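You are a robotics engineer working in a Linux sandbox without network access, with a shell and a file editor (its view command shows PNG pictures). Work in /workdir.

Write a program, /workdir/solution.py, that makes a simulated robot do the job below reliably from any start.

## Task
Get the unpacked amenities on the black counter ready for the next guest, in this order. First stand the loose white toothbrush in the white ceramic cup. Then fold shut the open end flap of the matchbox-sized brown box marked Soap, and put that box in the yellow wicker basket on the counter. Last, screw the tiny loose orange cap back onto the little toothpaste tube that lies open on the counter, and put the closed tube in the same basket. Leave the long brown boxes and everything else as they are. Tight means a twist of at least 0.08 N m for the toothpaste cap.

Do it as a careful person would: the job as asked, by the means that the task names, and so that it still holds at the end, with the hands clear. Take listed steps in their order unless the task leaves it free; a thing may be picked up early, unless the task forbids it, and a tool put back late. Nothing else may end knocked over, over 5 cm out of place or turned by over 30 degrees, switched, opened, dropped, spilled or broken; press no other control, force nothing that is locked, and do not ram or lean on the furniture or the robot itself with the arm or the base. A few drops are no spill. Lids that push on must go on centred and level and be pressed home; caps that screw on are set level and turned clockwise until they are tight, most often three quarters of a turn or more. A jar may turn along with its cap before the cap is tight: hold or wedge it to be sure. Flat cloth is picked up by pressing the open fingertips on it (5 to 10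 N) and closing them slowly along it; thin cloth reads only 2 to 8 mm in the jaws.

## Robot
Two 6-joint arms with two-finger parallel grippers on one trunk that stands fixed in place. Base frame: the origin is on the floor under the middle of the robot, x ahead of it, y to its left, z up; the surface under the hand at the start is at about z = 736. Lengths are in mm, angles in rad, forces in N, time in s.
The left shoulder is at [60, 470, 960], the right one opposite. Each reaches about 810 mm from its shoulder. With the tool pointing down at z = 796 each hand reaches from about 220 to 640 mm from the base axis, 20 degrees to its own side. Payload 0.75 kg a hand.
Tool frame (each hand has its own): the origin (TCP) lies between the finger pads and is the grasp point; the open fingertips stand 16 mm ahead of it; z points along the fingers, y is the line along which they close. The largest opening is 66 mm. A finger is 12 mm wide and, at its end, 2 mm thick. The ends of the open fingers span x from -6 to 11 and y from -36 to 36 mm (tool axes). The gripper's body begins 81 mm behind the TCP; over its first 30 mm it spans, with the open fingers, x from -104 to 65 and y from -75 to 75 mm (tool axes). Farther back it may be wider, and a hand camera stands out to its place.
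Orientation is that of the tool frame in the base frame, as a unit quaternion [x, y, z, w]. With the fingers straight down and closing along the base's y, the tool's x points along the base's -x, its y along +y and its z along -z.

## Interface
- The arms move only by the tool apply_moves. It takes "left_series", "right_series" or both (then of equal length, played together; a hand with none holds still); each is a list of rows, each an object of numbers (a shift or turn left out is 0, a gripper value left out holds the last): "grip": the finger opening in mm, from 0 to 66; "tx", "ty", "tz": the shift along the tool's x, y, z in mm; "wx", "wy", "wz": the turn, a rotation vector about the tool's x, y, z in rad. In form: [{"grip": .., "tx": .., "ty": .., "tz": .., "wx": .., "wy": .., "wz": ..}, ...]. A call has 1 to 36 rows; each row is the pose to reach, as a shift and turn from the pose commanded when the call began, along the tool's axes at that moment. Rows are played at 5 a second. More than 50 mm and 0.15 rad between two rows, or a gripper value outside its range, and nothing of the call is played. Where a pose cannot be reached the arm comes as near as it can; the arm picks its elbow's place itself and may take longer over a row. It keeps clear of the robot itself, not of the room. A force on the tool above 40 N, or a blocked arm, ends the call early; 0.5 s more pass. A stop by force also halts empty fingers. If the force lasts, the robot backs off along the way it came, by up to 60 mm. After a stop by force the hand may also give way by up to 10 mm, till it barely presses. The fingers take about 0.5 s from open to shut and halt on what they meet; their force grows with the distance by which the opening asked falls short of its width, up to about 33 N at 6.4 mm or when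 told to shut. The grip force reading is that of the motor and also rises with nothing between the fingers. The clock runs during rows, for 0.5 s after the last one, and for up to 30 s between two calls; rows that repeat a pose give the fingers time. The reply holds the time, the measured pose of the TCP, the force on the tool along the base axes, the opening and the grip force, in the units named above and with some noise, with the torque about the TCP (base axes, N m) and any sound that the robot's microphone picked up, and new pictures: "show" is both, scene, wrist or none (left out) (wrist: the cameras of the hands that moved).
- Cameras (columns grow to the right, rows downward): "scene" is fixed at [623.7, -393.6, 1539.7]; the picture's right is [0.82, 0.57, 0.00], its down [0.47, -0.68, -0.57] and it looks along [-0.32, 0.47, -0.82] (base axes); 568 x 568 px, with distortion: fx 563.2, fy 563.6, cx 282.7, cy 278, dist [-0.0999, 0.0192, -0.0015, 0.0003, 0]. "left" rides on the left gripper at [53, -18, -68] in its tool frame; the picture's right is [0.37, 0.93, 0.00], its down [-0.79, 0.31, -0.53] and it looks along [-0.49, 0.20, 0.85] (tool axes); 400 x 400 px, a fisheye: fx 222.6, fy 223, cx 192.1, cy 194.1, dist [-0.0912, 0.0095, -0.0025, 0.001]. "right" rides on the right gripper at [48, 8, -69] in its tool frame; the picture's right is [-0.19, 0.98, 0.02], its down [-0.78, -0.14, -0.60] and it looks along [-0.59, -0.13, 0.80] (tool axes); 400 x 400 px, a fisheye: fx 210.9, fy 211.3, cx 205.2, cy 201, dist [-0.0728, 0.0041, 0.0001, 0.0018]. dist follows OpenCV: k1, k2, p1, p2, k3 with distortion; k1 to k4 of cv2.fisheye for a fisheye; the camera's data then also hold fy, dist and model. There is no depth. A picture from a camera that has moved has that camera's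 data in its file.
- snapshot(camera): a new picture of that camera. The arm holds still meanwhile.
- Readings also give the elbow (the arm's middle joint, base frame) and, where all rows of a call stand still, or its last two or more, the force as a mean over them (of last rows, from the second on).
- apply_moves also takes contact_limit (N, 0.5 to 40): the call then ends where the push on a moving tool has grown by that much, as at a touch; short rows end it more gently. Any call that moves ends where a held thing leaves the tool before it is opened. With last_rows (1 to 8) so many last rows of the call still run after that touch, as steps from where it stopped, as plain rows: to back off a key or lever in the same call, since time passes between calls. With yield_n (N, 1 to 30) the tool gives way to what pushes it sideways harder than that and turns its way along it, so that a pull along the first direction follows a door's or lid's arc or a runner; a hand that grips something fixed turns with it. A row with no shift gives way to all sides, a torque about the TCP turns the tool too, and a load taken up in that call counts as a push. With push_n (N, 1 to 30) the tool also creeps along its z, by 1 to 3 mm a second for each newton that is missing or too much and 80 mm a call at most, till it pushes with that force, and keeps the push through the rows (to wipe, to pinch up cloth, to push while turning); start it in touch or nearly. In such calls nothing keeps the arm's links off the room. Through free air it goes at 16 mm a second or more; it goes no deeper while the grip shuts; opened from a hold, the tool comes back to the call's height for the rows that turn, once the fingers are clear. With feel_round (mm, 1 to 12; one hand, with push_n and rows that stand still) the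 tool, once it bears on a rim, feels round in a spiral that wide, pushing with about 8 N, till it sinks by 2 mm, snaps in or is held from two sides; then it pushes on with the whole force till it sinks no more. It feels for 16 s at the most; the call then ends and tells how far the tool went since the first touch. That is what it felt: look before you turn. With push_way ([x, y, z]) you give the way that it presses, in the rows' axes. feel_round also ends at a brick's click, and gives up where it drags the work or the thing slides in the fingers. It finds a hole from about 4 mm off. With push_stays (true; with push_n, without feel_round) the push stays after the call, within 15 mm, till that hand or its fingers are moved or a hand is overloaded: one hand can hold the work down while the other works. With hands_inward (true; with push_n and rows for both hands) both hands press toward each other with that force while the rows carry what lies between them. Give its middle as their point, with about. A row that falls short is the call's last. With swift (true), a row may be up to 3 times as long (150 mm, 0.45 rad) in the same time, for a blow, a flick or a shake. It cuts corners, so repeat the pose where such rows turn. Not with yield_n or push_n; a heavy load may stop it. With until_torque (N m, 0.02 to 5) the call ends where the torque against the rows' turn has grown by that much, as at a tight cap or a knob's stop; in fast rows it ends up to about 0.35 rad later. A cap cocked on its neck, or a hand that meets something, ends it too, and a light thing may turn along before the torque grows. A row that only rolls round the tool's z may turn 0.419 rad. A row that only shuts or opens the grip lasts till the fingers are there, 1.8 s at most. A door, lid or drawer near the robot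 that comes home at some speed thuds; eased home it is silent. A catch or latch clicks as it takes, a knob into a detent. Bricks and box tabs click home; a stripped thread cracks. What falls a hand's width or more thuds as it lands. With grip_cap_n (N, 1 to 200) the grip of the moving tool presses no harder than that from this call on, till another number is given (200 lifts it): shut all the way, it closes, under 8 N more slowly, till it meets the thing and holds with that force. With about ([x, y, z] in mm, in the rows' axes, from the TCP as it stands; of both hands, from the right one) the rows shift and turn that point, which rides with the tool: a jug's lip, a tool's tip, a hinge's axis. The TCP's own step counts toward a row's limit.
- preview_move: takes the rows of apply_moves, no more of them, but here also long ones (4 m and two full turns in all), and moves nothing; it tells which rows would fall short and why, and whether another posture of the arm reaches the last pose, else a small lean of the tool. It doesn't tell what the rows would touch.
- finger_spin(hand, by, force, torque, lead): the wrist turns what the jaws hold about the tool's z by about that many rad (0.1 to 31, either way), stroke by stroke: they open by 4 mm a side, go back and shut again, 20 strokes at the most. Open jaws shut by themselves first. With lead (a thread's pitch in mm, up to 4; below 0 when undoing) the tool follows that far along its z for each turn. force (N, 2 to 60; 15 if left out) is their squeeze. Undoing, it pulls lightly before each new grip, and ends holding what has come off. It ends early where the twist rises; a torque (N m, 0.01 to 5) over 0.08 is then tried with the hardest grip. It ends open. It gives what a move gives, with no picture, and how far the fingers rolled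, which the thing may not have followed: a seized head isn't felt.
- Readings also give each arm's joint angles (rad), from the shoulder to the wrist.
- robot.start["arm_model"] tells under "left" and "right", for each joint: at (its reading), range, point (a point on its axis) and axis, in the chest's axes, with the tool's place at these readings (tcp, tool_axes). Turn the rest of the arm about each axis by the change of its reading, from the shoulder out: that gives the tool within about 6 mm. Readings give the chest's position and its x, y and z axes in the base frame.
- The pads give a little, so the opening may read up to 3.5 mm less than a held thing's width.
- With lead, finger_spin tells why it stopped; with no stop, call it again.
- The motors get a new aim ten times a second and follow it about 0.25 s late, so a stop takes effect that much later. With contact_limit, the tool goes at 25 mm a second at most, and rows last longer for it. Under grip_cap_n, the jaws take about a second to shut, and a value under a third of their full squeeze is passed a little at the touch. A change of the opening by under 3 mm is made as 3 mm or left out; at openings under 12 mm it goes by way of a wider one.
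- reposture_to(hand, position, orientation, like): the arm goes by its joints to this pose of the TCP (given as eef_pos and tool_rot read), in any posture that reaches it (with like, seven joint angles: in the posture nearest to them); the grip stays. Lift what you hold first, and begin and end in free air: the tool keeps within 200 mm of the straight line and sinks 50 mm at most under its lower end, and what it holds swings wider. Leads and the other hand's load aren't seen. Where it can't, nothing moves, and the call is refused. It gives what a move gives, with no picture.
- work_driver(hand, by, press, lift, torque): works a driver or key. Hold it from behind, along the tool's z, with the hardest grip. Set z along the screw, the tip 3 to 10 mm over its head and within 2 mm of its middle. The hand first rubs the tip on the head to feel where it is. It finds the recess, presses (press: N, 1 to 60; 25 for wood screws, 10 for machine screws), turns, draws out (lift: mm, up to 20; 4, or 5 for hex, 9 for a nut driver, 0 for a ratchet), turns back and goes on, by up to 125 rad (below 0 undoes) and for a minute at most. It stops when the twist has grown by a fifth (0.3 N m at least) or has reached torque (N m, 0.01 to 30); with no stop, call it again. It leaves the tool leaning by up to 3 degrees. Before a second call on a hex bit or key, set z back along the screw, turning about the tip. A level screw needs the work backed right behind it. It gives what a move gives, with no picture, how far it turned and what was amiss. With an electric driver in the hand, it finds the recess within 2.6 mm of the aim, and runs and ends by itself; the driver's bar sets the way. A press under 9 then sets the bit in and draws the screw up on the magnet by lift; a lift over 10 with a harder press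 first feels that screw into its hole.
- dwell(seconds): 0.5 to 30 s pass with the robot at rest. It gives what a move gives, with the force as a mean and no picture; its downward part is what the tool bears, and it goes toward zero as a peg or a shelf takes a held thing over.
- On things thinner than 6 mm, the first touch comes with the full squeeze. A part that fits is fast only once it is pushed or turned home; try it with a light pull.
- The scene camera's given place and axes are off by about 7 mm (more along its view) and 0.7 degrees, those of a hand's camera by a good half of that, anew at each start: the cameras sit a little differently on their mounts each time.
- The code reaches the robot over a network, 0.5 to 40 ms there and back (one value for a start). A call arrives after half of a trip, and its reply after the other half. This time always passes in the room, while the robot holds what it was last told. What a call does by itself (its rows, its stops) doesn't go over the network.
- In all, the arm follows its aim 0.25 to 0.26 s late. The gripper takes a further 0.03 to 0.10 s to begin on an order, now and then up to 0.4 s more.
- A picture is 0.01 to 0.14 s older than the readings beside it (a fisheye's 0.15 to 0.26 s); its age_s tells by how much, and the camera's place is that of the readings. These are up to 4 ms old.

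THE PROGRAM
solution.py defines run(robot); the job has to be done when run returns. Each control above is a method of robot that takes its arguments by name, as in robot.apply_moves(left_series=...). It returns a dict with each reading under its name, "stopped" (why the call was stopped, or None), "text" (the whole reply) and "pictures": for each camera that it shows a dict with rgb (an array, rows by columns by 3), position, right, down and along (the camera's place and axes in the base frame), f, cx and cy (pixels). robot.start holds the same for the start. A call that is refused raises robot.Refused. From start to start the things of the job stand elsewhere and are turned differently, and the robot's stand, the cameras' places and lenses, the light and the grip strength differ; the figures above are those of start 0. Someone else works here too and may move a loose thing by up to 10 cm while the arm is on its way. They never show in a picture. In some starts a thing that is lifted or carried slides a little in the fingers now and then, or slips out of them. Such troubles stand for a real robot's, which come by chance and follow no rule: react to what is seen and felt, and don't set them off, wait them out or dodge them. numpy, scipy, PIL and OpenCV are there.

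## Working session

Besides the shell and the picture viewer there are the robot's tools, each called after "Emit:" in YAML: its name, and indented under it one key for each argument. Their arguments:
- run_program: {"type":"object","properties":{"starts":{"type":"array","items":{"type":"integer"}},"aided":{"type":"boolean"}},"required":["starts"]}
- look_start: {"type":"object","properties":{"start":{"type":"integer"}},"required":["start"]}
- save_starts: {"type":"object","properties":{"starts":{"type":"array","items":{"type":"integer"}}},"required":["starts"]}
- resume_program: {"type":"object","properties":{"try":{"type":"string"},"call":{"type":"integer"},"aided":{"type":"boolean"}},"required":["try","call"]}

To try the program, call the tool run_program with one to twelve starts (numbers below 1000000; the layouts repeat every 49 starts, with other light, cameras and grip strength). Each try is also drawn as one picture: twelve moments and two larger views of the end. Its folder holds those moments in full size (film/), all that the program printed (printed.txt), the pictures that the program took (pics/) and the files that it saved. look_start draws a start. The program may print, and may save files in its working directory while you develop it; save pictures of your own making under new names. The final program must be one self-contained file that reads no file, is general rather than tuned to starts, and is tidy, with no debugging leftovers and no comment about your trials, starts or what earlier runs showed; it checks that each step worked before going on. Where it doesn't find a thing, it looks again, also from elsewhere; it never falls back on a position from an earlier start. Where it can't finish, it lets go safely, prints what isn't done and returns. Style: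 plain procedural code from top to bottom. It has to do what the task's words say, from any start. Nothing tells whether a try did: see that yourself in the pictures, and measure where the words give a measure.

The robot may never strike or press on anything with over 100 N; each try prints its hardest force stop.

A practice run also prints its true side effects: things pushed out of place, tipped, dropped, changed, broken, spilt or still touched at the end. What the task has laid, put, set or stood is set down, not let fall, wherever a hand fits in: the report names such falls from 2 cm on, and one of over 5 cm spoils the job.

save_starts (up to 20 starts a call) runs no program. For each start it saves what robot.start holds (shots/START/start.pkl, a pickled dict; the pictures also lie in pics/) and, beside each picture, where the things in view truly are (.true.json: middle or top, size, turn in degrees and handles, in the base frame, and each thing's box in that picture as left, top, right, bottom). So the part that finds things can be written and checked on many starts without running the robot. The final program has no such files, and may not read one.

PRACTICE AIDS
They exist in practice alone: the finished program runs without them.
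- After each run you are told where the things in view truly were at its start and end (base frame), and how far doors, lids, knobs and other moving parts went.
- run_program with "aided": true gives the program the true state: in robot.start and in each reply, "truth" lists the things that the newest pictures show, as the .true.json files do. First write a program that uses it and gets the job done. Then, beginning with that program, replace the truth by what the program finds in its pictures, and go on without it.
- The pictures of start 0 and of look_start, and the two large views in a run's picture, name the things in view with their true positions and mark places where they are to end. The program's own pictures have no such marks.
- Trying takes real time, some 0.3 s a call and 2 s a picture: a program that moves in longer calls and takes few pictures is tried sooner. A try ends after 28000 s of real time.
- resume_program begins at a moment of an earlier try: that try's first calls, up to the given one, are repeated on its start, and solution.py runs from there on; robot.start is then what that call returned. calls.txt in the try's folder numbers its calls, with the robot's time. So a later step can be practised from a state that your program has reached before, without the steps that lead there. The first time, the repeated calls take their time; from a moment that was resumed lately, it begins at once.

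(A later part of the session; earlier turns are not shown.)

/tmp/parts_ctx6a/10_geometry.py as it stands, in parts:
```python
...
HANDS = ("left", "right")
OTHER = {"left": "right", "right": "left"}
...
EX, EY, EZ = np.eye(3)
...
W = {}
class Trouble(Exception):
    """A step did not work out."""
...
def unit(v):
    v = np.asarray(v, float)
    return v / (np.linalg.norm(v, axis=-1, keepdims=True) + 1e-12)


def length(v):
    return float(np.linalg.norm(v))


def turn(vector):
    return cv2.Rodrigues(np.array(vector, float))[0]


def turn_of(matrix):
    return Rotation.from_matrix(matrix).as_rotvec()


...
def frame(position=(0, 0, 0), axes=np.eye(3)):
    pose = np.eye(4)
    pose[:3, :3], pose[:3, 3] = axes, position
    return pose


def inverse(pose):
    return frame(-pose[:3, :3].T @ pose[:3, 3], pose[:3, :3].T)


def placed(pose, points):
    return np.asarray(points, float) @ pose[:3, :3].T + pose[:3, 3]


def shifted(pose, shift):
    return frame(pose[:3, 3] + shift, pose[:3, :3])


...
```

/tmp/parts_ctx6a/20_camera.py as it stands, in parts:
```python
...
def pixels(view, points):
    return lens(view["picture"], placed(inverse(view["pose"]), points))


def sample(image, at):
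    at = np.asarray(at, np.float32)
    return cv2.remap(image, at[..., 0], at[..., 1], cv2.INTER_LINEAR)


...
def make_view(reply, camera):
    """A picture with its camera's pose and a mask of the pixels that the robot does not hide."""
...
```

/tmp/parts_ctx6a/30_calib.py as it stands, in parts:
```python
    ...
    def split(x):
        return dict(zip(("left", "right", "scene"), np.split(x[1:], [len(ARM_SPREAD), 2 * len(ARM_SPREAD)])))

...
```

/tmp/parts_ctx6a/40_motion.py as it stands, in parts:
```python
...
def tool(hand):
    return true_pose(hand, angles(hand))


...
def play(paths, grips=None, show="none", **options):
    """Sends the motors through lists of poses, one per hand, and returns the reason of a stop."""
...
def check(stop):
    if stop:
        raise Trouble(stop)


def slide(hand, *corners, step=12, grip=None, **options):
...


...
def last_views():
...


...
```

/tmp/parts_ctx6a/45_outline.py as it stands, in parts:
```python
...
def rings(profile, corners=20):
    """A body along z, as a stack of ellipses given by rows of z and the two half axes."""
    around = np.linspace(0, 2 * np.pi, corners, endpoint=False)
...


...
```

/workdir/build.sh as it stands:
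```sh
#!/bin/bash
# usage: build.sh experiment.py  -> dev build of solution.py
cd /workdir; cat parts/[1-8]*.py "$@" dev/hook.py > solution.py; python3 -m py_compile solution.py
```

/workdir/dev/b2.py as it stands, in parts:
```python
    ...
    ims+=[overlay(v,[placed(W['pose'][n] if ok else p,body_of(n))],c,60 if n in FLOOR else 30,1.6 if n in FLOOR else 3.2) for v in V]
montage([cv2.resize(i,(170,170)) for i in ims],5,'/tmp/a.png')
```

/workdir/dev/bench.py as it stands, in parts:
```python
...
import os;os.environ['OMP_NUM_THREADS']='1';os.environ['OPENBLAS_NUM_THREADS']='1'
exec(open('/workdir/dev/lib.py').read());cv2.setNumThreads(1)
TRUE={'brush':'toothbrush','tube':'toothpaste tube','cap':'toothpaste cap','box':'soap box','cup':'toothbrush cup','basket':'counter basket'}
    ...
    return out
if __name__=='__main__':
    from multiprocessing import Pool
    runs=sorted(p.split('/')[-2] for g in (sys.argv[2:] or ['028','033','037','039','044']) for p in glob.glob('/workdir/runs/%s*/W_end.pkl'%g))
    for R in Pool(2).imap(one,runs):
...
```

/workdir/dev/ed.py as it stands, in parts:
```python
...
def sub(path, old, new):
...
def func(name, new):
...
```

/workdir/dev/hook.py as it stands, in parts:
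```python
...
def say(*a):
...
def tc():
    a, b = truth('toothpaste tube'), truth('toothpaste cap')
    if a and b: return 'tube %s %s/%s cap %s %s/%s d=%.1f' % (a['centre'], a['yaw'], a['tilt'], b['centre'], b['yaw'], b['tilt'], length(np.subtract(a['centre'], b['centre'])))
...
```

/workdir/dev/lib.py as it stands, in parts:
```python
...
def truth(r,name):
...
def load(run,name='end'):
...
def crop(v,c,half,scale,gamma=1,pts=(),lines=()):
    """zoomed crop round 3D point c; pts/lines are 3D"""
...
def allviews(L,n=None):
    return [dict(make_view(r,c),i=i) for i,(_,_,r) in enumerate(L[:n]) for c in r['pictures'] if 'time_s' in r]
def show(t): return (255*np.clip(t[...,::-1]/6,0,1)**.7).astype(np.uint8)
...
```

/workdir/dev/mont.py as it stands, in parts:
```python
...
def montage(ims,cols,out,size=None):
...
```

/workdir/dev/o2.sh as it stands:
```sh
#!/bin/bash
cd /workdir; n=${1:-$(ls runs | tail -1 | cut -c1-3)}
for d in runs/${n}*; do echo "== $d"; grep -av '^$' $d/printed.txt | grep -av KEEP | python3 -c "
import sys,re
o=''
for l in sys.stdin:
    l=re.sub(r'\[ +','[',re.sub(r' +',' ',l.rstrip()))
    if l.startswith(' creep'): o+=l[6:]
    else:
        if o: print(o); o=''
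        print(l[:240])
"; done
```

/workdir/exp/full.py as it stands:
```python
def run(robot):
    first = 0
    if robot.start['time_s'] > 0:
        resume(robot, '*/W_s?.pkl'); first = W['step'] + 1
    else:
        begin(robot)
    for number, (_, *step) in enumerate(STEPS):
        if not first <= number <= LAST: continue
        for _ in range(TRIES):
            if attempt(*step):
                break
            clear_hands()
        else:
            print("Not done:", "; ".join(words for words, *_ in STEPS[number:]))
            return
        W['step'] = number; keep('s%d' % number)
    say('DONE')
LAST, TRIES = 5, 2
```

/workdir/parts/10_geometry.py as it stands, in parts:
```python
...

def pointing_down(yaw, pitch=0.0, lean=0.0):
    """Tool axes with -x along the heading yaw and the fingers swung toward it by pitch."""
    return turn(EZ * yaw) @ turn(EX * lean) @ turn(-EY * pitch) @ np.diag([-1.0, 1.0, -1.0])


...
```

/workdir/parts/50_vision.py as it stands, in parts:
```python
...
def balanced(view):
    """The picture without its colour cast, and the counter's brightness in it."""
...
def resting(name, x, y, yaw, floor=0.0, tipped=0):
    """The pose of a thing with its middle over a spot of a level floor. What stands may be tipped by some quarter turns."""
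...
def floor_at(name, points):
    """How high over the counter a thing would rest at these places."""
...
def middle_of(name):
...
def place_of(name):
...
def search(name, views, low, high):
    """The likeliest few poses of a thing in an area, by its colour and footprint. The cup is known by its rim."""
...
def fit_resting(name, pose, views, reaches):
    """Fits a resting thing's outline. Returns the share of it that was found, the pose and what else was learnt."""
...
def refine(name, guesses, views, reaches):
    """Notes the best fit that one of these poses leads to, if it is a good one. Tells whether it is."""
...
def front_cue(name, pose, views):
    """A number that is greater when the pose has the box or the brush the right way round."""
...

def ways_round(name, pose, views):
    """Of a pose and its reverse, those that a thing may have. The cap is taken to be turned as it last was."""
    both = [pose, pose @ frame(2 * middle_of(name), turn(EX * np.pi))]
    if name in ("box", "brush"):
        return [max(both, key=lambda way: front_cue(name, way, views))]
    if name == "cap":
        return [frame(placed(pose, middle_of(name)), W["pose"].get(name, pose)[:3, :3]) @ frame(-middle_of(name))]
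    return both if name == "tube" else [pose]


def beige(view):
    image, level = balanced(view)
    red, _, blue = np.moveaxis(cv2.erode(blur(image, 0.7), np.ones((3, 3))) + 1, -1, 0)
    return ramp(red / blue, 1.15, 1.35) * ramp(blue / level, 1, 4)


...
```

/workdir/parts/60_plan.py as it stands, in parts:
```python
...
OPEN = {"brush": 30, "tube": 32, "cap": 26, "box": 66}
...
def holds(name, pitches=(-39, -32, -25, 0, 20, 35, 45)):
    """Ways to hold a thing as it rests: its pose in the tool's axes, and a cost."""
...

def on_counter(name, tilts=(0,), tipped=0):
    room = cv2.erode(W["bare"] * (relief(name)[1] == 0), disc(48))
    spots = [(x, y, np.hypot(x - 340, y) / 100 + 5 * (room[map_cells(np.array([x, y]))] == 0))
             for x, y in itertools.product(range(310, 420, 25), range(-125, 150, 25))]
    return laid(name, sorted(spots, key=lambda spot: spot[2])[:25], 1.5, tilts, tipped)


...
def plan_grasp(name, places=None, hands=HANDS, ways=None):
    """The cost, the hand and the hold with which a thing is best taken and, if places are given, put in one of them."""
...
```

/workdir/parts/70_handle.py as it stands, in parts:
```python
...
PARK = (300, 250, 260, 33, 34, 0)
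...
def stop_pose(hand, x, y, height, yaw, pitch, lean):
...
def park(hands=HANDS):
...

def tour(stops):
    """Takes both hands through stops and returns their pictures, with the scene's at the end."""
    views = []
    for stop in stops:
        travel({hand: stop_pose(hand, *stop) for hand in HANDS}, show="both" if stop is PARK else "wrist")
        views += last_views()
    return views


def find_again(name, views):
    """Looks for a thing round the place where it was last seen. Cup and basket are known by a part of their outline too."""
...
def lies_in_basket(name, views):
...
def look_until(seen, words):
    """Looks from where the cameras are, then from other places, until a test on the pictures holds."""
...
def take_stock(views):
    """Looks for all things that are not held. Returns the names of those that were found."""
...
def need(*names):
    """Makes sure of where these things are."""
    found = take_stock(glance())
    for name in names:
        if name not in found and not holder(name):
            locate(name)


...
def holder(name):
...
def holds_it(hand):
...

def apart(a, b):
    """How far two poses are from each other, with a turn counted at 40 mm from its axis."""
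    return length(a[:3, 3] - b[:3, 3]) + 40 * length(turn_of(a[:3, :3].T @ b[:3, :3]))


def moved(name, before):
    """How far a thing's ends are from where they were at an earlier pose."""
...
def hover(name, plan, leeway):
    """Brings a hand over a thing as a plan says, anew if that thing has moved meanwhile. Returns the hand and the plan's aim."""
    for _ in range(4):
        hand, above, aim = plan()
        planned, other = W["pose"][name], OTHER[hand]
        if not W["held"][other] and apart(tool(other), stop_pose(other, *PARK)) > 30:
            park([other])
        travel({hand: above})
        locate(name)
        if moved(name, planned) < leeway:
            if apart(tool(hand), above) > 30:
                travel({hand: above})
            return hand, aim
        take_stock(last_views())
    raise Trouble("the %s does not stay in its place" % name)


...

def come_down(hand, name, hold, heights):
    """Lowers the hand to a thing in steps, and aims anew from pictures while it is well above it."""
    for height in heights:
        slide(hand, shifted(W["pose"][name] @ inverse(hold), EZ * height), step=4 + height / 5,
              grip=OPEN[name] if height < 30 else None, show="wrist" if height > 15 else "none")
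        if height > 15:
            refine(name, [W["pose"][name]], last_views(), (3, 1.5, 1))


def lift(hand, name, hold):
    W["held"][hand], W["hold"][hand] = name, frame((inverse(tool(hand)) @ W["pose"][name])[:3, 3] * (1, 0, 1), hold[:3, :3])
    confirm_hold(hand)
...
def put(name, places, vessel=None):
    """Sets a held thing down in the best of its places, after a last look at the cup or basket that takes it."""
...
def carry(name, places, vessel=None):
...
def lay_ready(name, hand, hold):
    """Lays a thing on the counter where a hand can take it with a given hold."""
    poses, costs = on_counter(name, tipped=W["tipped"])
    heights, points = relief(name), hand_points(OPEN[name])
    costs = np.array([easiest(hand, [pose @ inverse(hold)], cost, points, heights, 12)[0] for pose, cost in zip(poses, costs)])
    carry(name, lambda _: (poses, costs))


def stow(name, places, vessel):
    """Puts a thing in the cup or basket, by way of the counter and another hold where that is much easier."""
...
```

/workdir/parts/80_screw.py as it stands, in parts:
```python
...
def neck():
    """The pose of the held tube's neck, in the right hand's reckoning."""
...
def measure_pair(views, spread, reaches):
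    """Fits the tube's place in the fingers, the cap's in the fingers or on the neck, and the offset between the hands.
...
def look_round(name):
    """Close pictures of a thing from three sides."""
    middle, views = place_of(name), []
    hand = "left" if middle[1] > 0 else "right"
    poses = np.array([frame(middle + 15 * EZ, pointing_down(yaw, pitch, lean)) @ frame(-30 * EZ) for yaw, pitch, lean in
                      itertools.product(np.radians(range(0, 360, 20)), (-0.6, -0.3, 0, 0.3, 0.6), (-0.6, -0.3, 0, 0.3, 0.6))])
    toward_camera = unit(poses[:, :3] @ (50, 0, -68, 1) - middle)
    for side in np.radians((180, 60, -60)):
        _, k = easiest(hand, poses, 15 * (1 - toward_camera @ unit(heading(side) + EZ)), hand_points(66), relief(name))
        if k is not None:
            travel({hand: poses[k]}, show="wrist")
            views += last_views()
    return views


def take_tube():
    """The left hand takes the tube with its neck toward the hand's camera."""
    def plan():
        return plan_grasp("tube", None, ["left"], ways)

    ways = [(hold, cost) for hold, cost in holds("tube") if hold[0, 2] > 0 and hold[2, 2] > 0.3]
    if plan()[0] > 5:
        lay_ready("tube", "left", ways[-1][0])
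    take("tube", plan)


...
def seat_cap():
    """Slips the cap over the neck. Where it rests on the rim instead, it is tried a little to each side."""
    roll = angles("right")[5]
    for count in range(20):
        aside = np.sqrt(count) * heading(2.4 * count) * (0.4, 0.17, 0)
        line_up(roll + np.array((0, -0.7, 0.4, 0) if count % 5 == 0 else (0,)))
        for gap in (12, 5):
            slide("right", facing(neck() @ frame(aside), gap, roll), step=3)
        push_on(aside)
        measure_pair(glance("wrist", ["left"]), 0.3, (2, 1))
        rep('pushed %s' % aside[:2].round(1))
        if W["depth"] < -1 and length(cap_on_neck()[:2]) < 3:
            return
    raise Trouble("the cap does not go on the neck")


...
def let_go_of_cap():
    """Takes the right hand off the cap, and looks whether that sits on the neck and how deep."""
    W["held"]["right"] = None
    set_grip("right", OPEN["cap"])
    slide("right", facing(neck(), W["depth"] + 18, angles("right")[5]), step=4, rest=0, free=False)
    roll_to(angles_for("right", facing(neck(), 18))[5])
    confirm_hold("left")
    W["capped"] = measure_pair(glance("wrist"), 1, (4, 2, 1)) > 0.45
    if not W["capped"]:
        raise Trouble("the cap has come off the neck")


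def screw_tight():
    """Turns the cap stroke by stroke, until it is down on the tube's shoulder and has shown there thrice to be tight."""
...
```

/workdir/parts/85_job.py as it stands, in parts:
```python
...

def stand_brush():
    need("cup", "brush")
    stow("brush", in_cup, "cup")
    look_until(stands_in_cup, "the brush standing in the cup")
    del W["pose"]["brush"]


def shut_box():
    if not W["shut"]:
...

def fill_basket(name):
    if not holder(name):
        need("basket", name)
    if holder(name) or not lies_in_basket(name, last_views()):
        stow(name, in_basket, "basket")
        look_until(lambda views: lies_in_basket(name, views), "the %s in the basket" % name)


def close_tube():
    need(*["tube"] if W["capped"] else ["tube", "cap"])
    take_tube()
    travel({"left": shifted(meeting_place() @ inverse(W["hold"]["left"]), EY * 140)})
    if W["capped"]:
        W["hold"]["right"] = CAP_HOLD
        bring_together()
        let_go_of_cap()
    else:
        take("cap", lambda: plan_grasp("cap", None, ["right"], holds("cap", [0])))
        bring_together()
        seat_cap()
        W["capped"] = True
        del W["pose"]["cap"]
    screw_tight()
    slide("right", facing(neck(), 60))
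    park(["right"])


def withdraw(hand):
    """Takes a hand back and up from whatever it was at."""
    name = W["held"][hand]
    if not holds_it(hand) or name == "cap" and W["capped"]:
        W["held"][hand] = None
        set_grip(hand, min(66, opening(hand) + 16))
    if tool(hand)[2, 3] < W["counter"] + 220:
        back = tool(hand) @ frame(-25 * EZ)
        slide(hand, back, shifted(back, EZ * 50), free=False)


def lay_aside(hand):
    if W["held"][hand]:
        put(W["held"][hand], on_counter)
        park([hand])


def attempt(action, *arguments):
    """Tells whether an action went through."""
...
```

```bash
cd /workdir && dev/o2.sh 046 | cut -c1-200
```

```text
== runs/046_start1
calibration 0.4454464413248237 26
[19 t=78] LOOK 14 19 0 tube [398.0, -69.0, 740.0] -3.0/90 cap [354.0, -91.0, 739.0] -65.0/0 d=49.2 [0. 0. 1.] [357. -94. 738.]
[19 t=78] plan 2.4379684708000644 right 1.2152965420000008
 [37] {'stopped': 'stopped in row 16 (left hand): the force on the tool passed it
Traceback (most recent call last):
 File "solution.py", line 1661, in run
 _run(Spy(robot))
 ~~~~^^^^^^^^^^^^
 File "solution.py", line 1612, in run
 look_round('cap')
 ~~~~~~~~~~^^^^^^^
 File "solution.py", line 1378, in look_round
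 travel({hand: poses[k]}, show="wrist")
 ~~~~~~^^^^^^^^^^^^^^^^^^^^^^^^^^^^^^^^
 File "solution.py", line 1049, in travel
 check(follow(routes, {hand: 66 for hand in goals if not W["held"][hand]}, **options))
 ~~~~~^^^^^^^^^^^^^^^^^^^^^^^^^^^^^^^^^^^^^^^^^^^^^^^^^^^^^^^^^^^^^^^^^^^^^^^^^^^^^^^^
 File "solution.py", line 479, in check
 raise Trouble(stop)
<run_path>.Trouble: stopped in row 16 (left hand): the force on the tool passed its limit at 40 N (the readings are from after the stop) (hand on the other arm); the commanded pose is now the measured
== runs/046_start13
calibration 0.4325063784332106 26
[18 t=76] LOOK 14 18 0 tube [339.0, -97.0, 749.0] -1.0/90 cap [307.0, -100.0, 747.0] -47.0/0 d=32.2 [0. 0. 1.] [308. -99. 748.]
[18 t=76] plan 6.050775535134351 right 1.2632276779999998
[40 t=134] LOOK 36 40 1 tube [339.0, -97.0, 749.0] -1.0/90 cap [310.0, 0.0, 748.0] -150.0/90 d=101.2 [0.49 -0.87 0. ] [312. -0. 748.]
[40 t=134] plan 9.842673377642331 left 0.4916558480000006
[64 t=194] LOOK 59 64 2 None [0. 0. -1.] [312. 5. 748.]
[64 t=194] plan 2.4201274180754178 left 0.9397327150000017
[87 t=254] LOOK 82 87 1 tube [339.0, -97.0, 749.0] -1.0/90 cap [310.0, 7.0, 748.0] -180.0/90 d=108.0 [0.01 -1. 0. ] [312. 9. 748.]
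[87 t=254] plan 2.9701125642500332 right 0.3989432310000005
[113 t=326] LOOK 107 113 0 tube [339.0, -97.0, 749.0] -1.0/90 cap [308.0, -3.0, 747.0] 26.0/0 d=99.0 [0. 0. 1.] [309. -3. 748.]
== runs/046_start14
calibration 0.40580977559434506 26
[19 t=80] LOOK 14 19 0 tube [387.0, -97.0, 748.0] 2.0/90 cap [353.0, -115.0, 747.0] -87.0/0 d=38.5 [0. 0. 1.] [354. -115. 748.]
[19 t=80] plan 2.438655491213821 right 1.0418038729999992
 [37] {'stopped': 'stopped in row 15 (left hand): the force on the tool passed it
Traceback (most recent call last):
 File "solution.py", line 1661, in run
 _run(Spy(robot))
 ~~~~^^^^^^^^^^^^
 File "solution.py", line 1612, in run
 look_round('cap')
 ~~~~~~~~~~^^^^^^^
 File "solution.py", line 1378, in look_round
 travel({hand: poses[k]}, show="wrist")
 ~~~~~~^^^^^^^^^^^^^^^^^^^^^^^^^^^^^^^^
 File "solution.py", line 1049, in travel
 check(follow(routes, {hand: 66 for hand in goals if not W["held"][hand]}, **options))
 ~~~~~^^^^^^^^^^^^^^^^^^^^^^^^^^^^^^^^^^^^^^^^^^^^^^^^^^^^^^^^^^^^^^^^^^^^^^^^^^^^^^^^
 File "solution.py", line 479, in check
 raise Trouble(stop)
<run_path>.Trouble: stopped in row 15 (left hand): the force on the tool passed its limit at 40 N (the readings are from after the stop) (hand on the other arm); the commanded pose is now the measured
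== runs/046_start7
calibration 0.402441229095719 26
[19 t=82] LOOK 14 19 0 tube [373.0, -75.0, 735.0] 6.0/90 cap [339.0, -108.0, 734.0] -58.0/0 d=47.4 [0. 0. 1.] [340. -108. 734.]
[19 t=82] plan 2.8136149400136548 right 1.259316174000002
[44 t=147] LOOK 38 44 1 tube [373.0, -75.0, 735.0] 6.0/90 cap [315.0, -1.0, 734.0] 159.0/90 d=94.0 [-0.25 -0.97 0. ] [315. -1. 734.]
[44 t=147] plan 2.7780270218148786 left 0.43159162699999953
[67 t=208] LOOK 63 67 2 tube [373.0, -75.0, 735.0] 6.0/90 cap [314.0, 31.0, 734.0] -16.0/180 d=121.3 [0. 0. -1.] [314. 32. 734.]
[67 t=208] plan 2.510186732259783 left 0.8181304040000015
[91 t=272] LOOK 86 91 1 tube [373.0, -75.0, 735.0] 6.0/90 cap [314.0, 30.0, 734.0] 164.0/90 d=120.4 [-0.26 -0.97 0. ] [314. 30. 734.]
[91 t=272] plan 3.4422676704276842 right 0.3544960289999999
[116 t=345] LOOK 111 116 0 tube [373.0, -75.0, 735.0] 6.0/90 cap [313.0, -2.0, 734.0] -16.0/0 d=94.5 [0. 0. 1.] [313. -2. 734.]
```

```bash
cd /workdir && cat > dev/c1.py <<'E'
exec(open('/workdir/dev/lib.py').read())
import re
def cases(pat='046'):
    for d in sorted(glob.glob('/workdir/runs/%s*'%pat)):
        run=d.split('/')[-1]
        for k,m in enumerate(re.findall(r'LOOK (\d+) (\d+) (\d)',open(d+'/printed.txt').read())):
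            L=load(run,'c%d'%k);a,b,t=map(int,m)
            T=[x for x in (truth(r,'toothpaste cap') for _,_,r in L[a:b+1]) if x]
            yield run,k,[make_view(r,c) for _,_,r in L[a:b+1] for c in r['pictures']],T[-1] if T else None
if __name__=='__main__':
    ims=[]
    for run,k,V,T in cases():
        if run.endswith(('13','7')) and k<4:
            for v in V:
                im=crop(v,place_of('cap'),20,4,.8);cv2.putText(im,'%s %d'%(run[9:],W['tipped']),(3,12),0,.45,(0,255,255));ims.append(im)
    montage(ims,6,'/tmp/a.png')
E
python3 dev/c1.py
```

```text
(no output)
```

View /tmp/a.png

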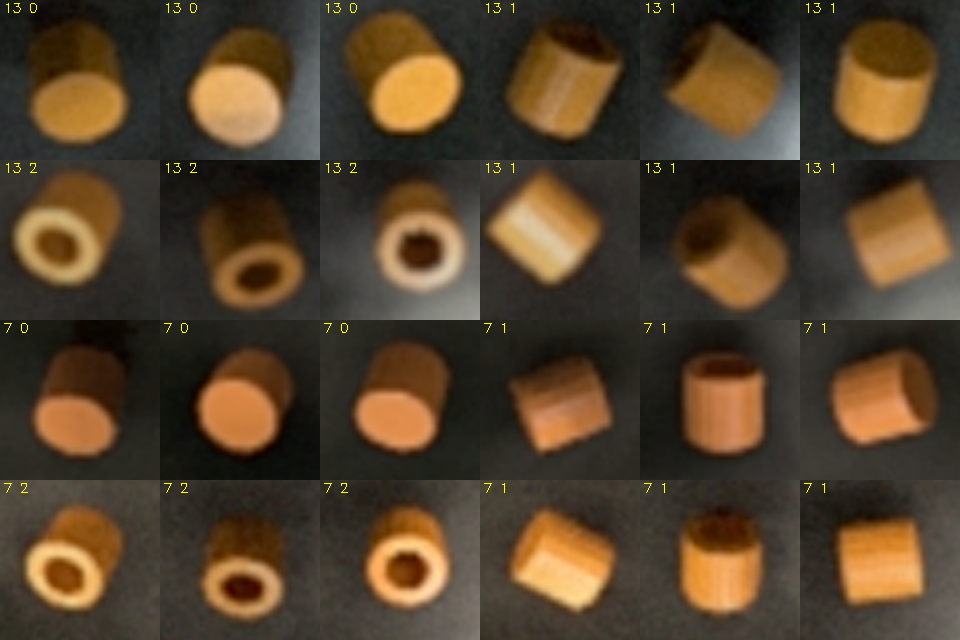

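```bash
cd /workdir && python3 - <<'E'
exec(open('/workdir/dev/ed.py').read())
sub(50,'''def beige(view):''','''def mouth_cue(pose, view):
    """Above zero when a view shows a dark hole at the cap's mouth or a plain face at its top, as the pose has them."""
    toward = unit(placed(inverse(pose), view["pose"][:3, 3]) - middle_of("cap"))[2]
    face = rings([(0, 4.3, 4.3), (0, 1.3, 1.3)]) * W["scale"] + 2 * middle_of("cap") * (toward > 0)
    rim, centre = np.median(sample(balanced(view)[0][..., 1], pixels(view, placed(pose, face))), 1) + 5
    return -toward * abs(toward) * np.clip(np.log(rim / centre) - 0.15, -0.15, 0.15)


def judge_cap(views):
    """Notes from close views whether the cap stands on its mouth, lies or stands on its top, and its pose."""
    def reverse(pose):
        return pose @ frame(2 * middle_of("cap"), turn(EX * np.pi))

    (x, y, _), floor, options = place_of("cap"), floor_at("cap", place_of("cap")), []
    for tipped, yaw in [(0, 0)] + [(1, yaw) for yaw in np.radians(range(0, 180, 15))]:
        pose = resting("cap", x, y, yaw, floor, tipped)
        fits = [fit_resting("cap", pose, [view], (3, 1.5, 1)) for view in views]
        options.append((sum(fit[0] for fit in fits), tipped, pose, sum(mouth_cue(fit[1], view) for fit, view in zip(fits, views))))
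    W["debug"] = np.array([o[0] for o in options]) / 3, max(options, key=lambda option: option[0])[3]
    _, tipped, pose, cue = max(options, key=lambda option: option[0])
    W["tipped"], W["pose"]["cap"] = (tipped, pose) if cue >= 0 else (2 - tipped, reverse(pose))


def beige(view):''')
E
cat > dev/c2.py <<'E'
__name__='x';exec(open('/workdir/dev/c1.py').read())
for run,k,V,T in cases(*sys.argv[1:]):
    t0,z0=W['tipped'],W['pose']['cap'][:3,2];t=time.time();judge_cap(V)
    print(run,k,t0,T and T['tilt'],'->',W['tipped'],'%d'%np.degrees(np.arccos(np.clip(z0@W['pose']['cap'][:3,2],-1,1))),(100*W['debug'][0]).astype(int),'%.3f'%W['debug'][1],'%.1fs'%(time.time()-t))
E
python3 dev/c2.py
```

```text
046_start1 0 0 0 -> 0 0 [94 72 80 74 73 68 73 80 79 75 76 71 74] 0.242 0.5s
046_start13 0 0 0 -> 0 0 [89 67 65 61 65 66 66 75 70 63 65 65 68] 0.277 0.5s
046_start13 1 1 90 -> 1 0 [75 53 64 63 64 58 56 67 87 90 89 73 56] -0.104 0.5s
046_start13 2 2 None -> 2 0 [88 73 71 63 65 63 69 60 61 57 64 69 74] -0.289 0.5s
046_start13 3 1 90 -> 1 0 [77 68 62 57 56 79 91 92 89 74 58 58 68] -0.075 0.5s
046_start13 4 0 0 -> 0 0 [94 71 73 66 67 60 69 69 75 67 68 71 76] 0.285 0.5s
046_start14 0 0 0 -> 0 0 [94 76 77 71 70 61 64 71 73 69 69 70 70] 0.291 0.5s
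046_start7 0 0 0 -> 0 0 [89 66 73 73 72 63 66 68 72 72 70 64 69] 0.261 0.5s
046_start7 1 1 90 -> 1 15 [70 63 61 65 88 90 90 87 69 57 60 65 66] -0.058 0.5s
046_start7 2 2 180 -> 2 0 [93 78 72 72 71 74 77 78 70 67 62 73 75] -0.294 0.5s
046_start7 3 1 90 -> 1 0 [73 67 64 61 80 91 92 89 71 67 64 69 72] -0.079 0.5s
046_start7 4 0 0 -> 0 0 [88 63 65 66 65 63 68 72 68 64 65 66 68] 0.287 0.5s
```

```bash
cd /workdir && python3 - <<'E'
exec(open('/workdir/dev/ed.py').read())
func('ways_round','''
def reverse(name, pose):
    return pose @ frame(2 * middle_of(name), turn(EX * np.pi))


def ways_round(name, pose, views):
    """Of a pose and its reverse, those that a thing may have. The cap is taken to be turned as it last was."""
    both = [pose, reverse(name, pose)]
    if name in ("box", "brush"):
        return [max(both, key=lambda way: front_cue(name, way, views))]
    if name == "cap":
        return [frame(placed(pose, middle_of(name)), W["pose"].get(name, pose)[:3, :3]) @ frame(-middle_of(name))]
    return both if name == "tube" else [pose]
''')
func('judge_cap','''
def judge_cap(views):
    """Notes from close views whether the cap stands on its mouth, lies or stands on its top. Tells whether they show it."""
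    (x, y, _), floor, options = place_of("cap"), floor_at("cap", place_of("cap")), []
    for tipped, yaw in [(0, 0)] + [(1, yaw) for yaw in np.radians(range(0, 180, 15))]:
        pose = resting("cap", x, y, yaw, floor, tipped)
        fits = [fit_resting("cap", pose, [view], (3, 1.5, 1)) for view in views]
        cue = sum(mouth_cue(fit[1], view) for fit, view in zip(fits, views))
        options.append((sum(fit[0] for fit in fits), *((tipped, pose) if cue >= 0 else (2 - tipped, reverse("cap", pose)))))
    _, W["tipped"], pose = max(options, key=lambda option: option[0])
    print('  cap', W["tipped"], np.round([options[0][0] / 3, max(o[0] for o in options[1:]) / 3], 2))
    return refine("cap", [pose], views, (3, 1.5))
''')
sub(60,'def on_counter(name, tilts=(0,), tipped=0):','def on_counter(name, tilts=(0,), righted=0):')
sub(60,'1.5, tilts, tipped)','1.5, tilts, W["tipped"] - righted)')
sub(70,'on_counter(name, tipped=W["tipped"])','on_counter(name)')
sub(70,'''def tour(stops):''','''def make_way(hand):
    """Parks the other hand if it is idle."""
    other = OTHER[hand]
    if not W["held"][other] and apart(tool(other), stop_pose(other, *PARK)) > 30:
        park([other])


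def tour(stops):''')
sub(70,'''        planned, other = W["pose"][name], OTHER[hand]
        if not W["held"][other] and apart(tool(other), stop_pose(other, *PARK)) > 30:
            park([other])
''','''        planned = W["pose"][name]
        make_way(hand)
''')
func('apart','')
sub(10,'''def pointing_down(''','''def apart(a, b):
    """How far two poses are from each other, with a turn counted at 40 mm from its axis."""
    return length(a[:3, 3] - b[:3, 3]) + 40 * length(turn_of(a[:3, :3].T @ b[:3, :3]))


def pointing_down(''')
func('come_down','''
def come_down(hand, name, hold, heights):
    """Lowers the hand to a thing in steps, and aims anew from pictures while it is well above it."""
    for height in heights:
        before = W["pose"][name]
        slide(hand, shifted(before @ inverse(hold), EZ * height), step=4 + height / 5,
              grip=OPEN[name] if height < 30 else None, show="wrist" if height > 15 else "none")
        seen = height <= 15 or refine(name, [before], last_views(), (3, 1.5, 1)) or say('unseen', name, height, W['debug']) or find_again(name, glance())
        if not seen or moved(name, before) > 10:
            raise Trouble("the %s is no longer under the hand" % name)
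''')
sub(80,'''    toward_camera = unit(poses[:, :3] @ (50, 0, -68, 1) - middle)
''','''    toward_camera = unit(poses[:, :3] @ (50, 0, -68, 1) - middle)
    make_way(hand)
''')
sub(80,'''def take_tube():''','''def plan_cap_grasp():
    return plan_grasp("cap", None, ["right"], holds("cap", [0]))


def ready_cap():
    """Brings the cap, a quarter turn at a time, to stand on its mouth where the right hand can take it from above."""
    for _ in range(8):
        need("cap")
        if judge_cap(look_round("cap")):
            if not W["tipped"] and plan_cap_grasp()[0] < 10:
                return
            places = W["tipped"] and on_counter("cap", (-20, 0, 20), 1)
            if places and plan_grasp("cap", places)[0] < 10:
                carry("cap", lambda _: places)
            else:
                hold, _ = min(holds("cap", [35 if W["tipped"] else 0]), key=lambda way: way[0][2, 2])
                lay_ready("cap", "right", hold)
        park()
    raise Trouble("the cap does not come to stand on its mouth")


def take_tube():''')
sub(80,'''measure_pair(glance("wrist", ["left"]), 0.3, (2, 1))''','''measure_pair(glance("wrist"), 1, (6, 3, 2, 1))''')
sub(80,'''        raise Trouble("the cap has come off the neck")''','''        W["pose"]["cap"] = resting("cap", *neck()[:2, 3], 0)
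        raise Trouble("the cap has come off the neck")''')
sub(85,'''    need(*["tube"] if W["capped"] else ["tube", "cap"])
''','''    if not W["capped"]:
        ready_cap()
        park()
    need("tube")
''')
sub(85,'''lambda: plan_grasp("cap", None, ["right"], holds("cap", [0])))''','plan_cap_grasp)')
sub(85,'''    if not holds_it(hand) or name == "cap" and W["capped"]:
''','''    if not holds_it(hand) or name == "cap" and W["capped"]:
        if name in W["pose"]:
            W["pose"][name] = resting(name, *tool(hand)[:2, 3], 0)
''')
sub(85,'''        put(W["held"][hand], on_counter)''','''        take_stock(glance())
        put(W["held"][hand], on_counter)''')
func('stand_brush','''
def stand_brush():
    need("cup")
    if attempt(need, "brush"):
        stow("brush", in_cup, "cup")
    look_until(stands_in_cup, "the brush standing in the cup")
    W["pose"].pop("brush", None)
''')
func('fill_basket','''
def fill_basket(name):
    """Sets a thing down in the basket, also one that has fallen in, as long as a hand can get at it."""
    if not holder(name):
        need("basket", name)
    if holder(name) or plan_grasp(name)[1]:
        stow(name, in_basket, "basket")
    look_until(lambda views: lies_in_basket(name, views), "the %s in the basket" % name)
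''')
func('glance','''
def glance(show="both"):
    """Pictures from where the cameras are."""
    check(play({hand: [W["aim"][hand]] for hand in HANDS}, show=show))
    return last_views()
''')
E
sed -i 's/LAST, TRIES = 5, 2/LAST, TRIES = 5, 4/' exp/full.py; ./build.sh exp/full.py
cat > dev/r.py <<'E'
# r.py prefix: compact result per run from logs
exec(open('/workdir/dev/lib.py').read())
import re
for d in sorted(glob.glob('/workdir/runs/%s*'%sys.argv[1])):
    t=open(d+'/printed.txt',errors='replace').read();o=[]
    for l in t.splitlines():
        l=re.sub(r'\[ +','[',re.sub(r' +',' ',l.strip()))
        if re.search('Trouble|Not done|unseen|Error|DONE|thud|crack',l): o.append(l[:110])
        elif 'pushed' in l: o.append('P'+l.split('] ')[2].split()[-1]+'/'+''.join(l.split('d=')[1:]))
        elif ' off ' in l: o.append('o'+l.split()[3])
        elif l.startswith('cap'): o.append(l)
    print(d.split('_start')[-1]+':',' | '.join(o))
E
```

```text
(no output)
```

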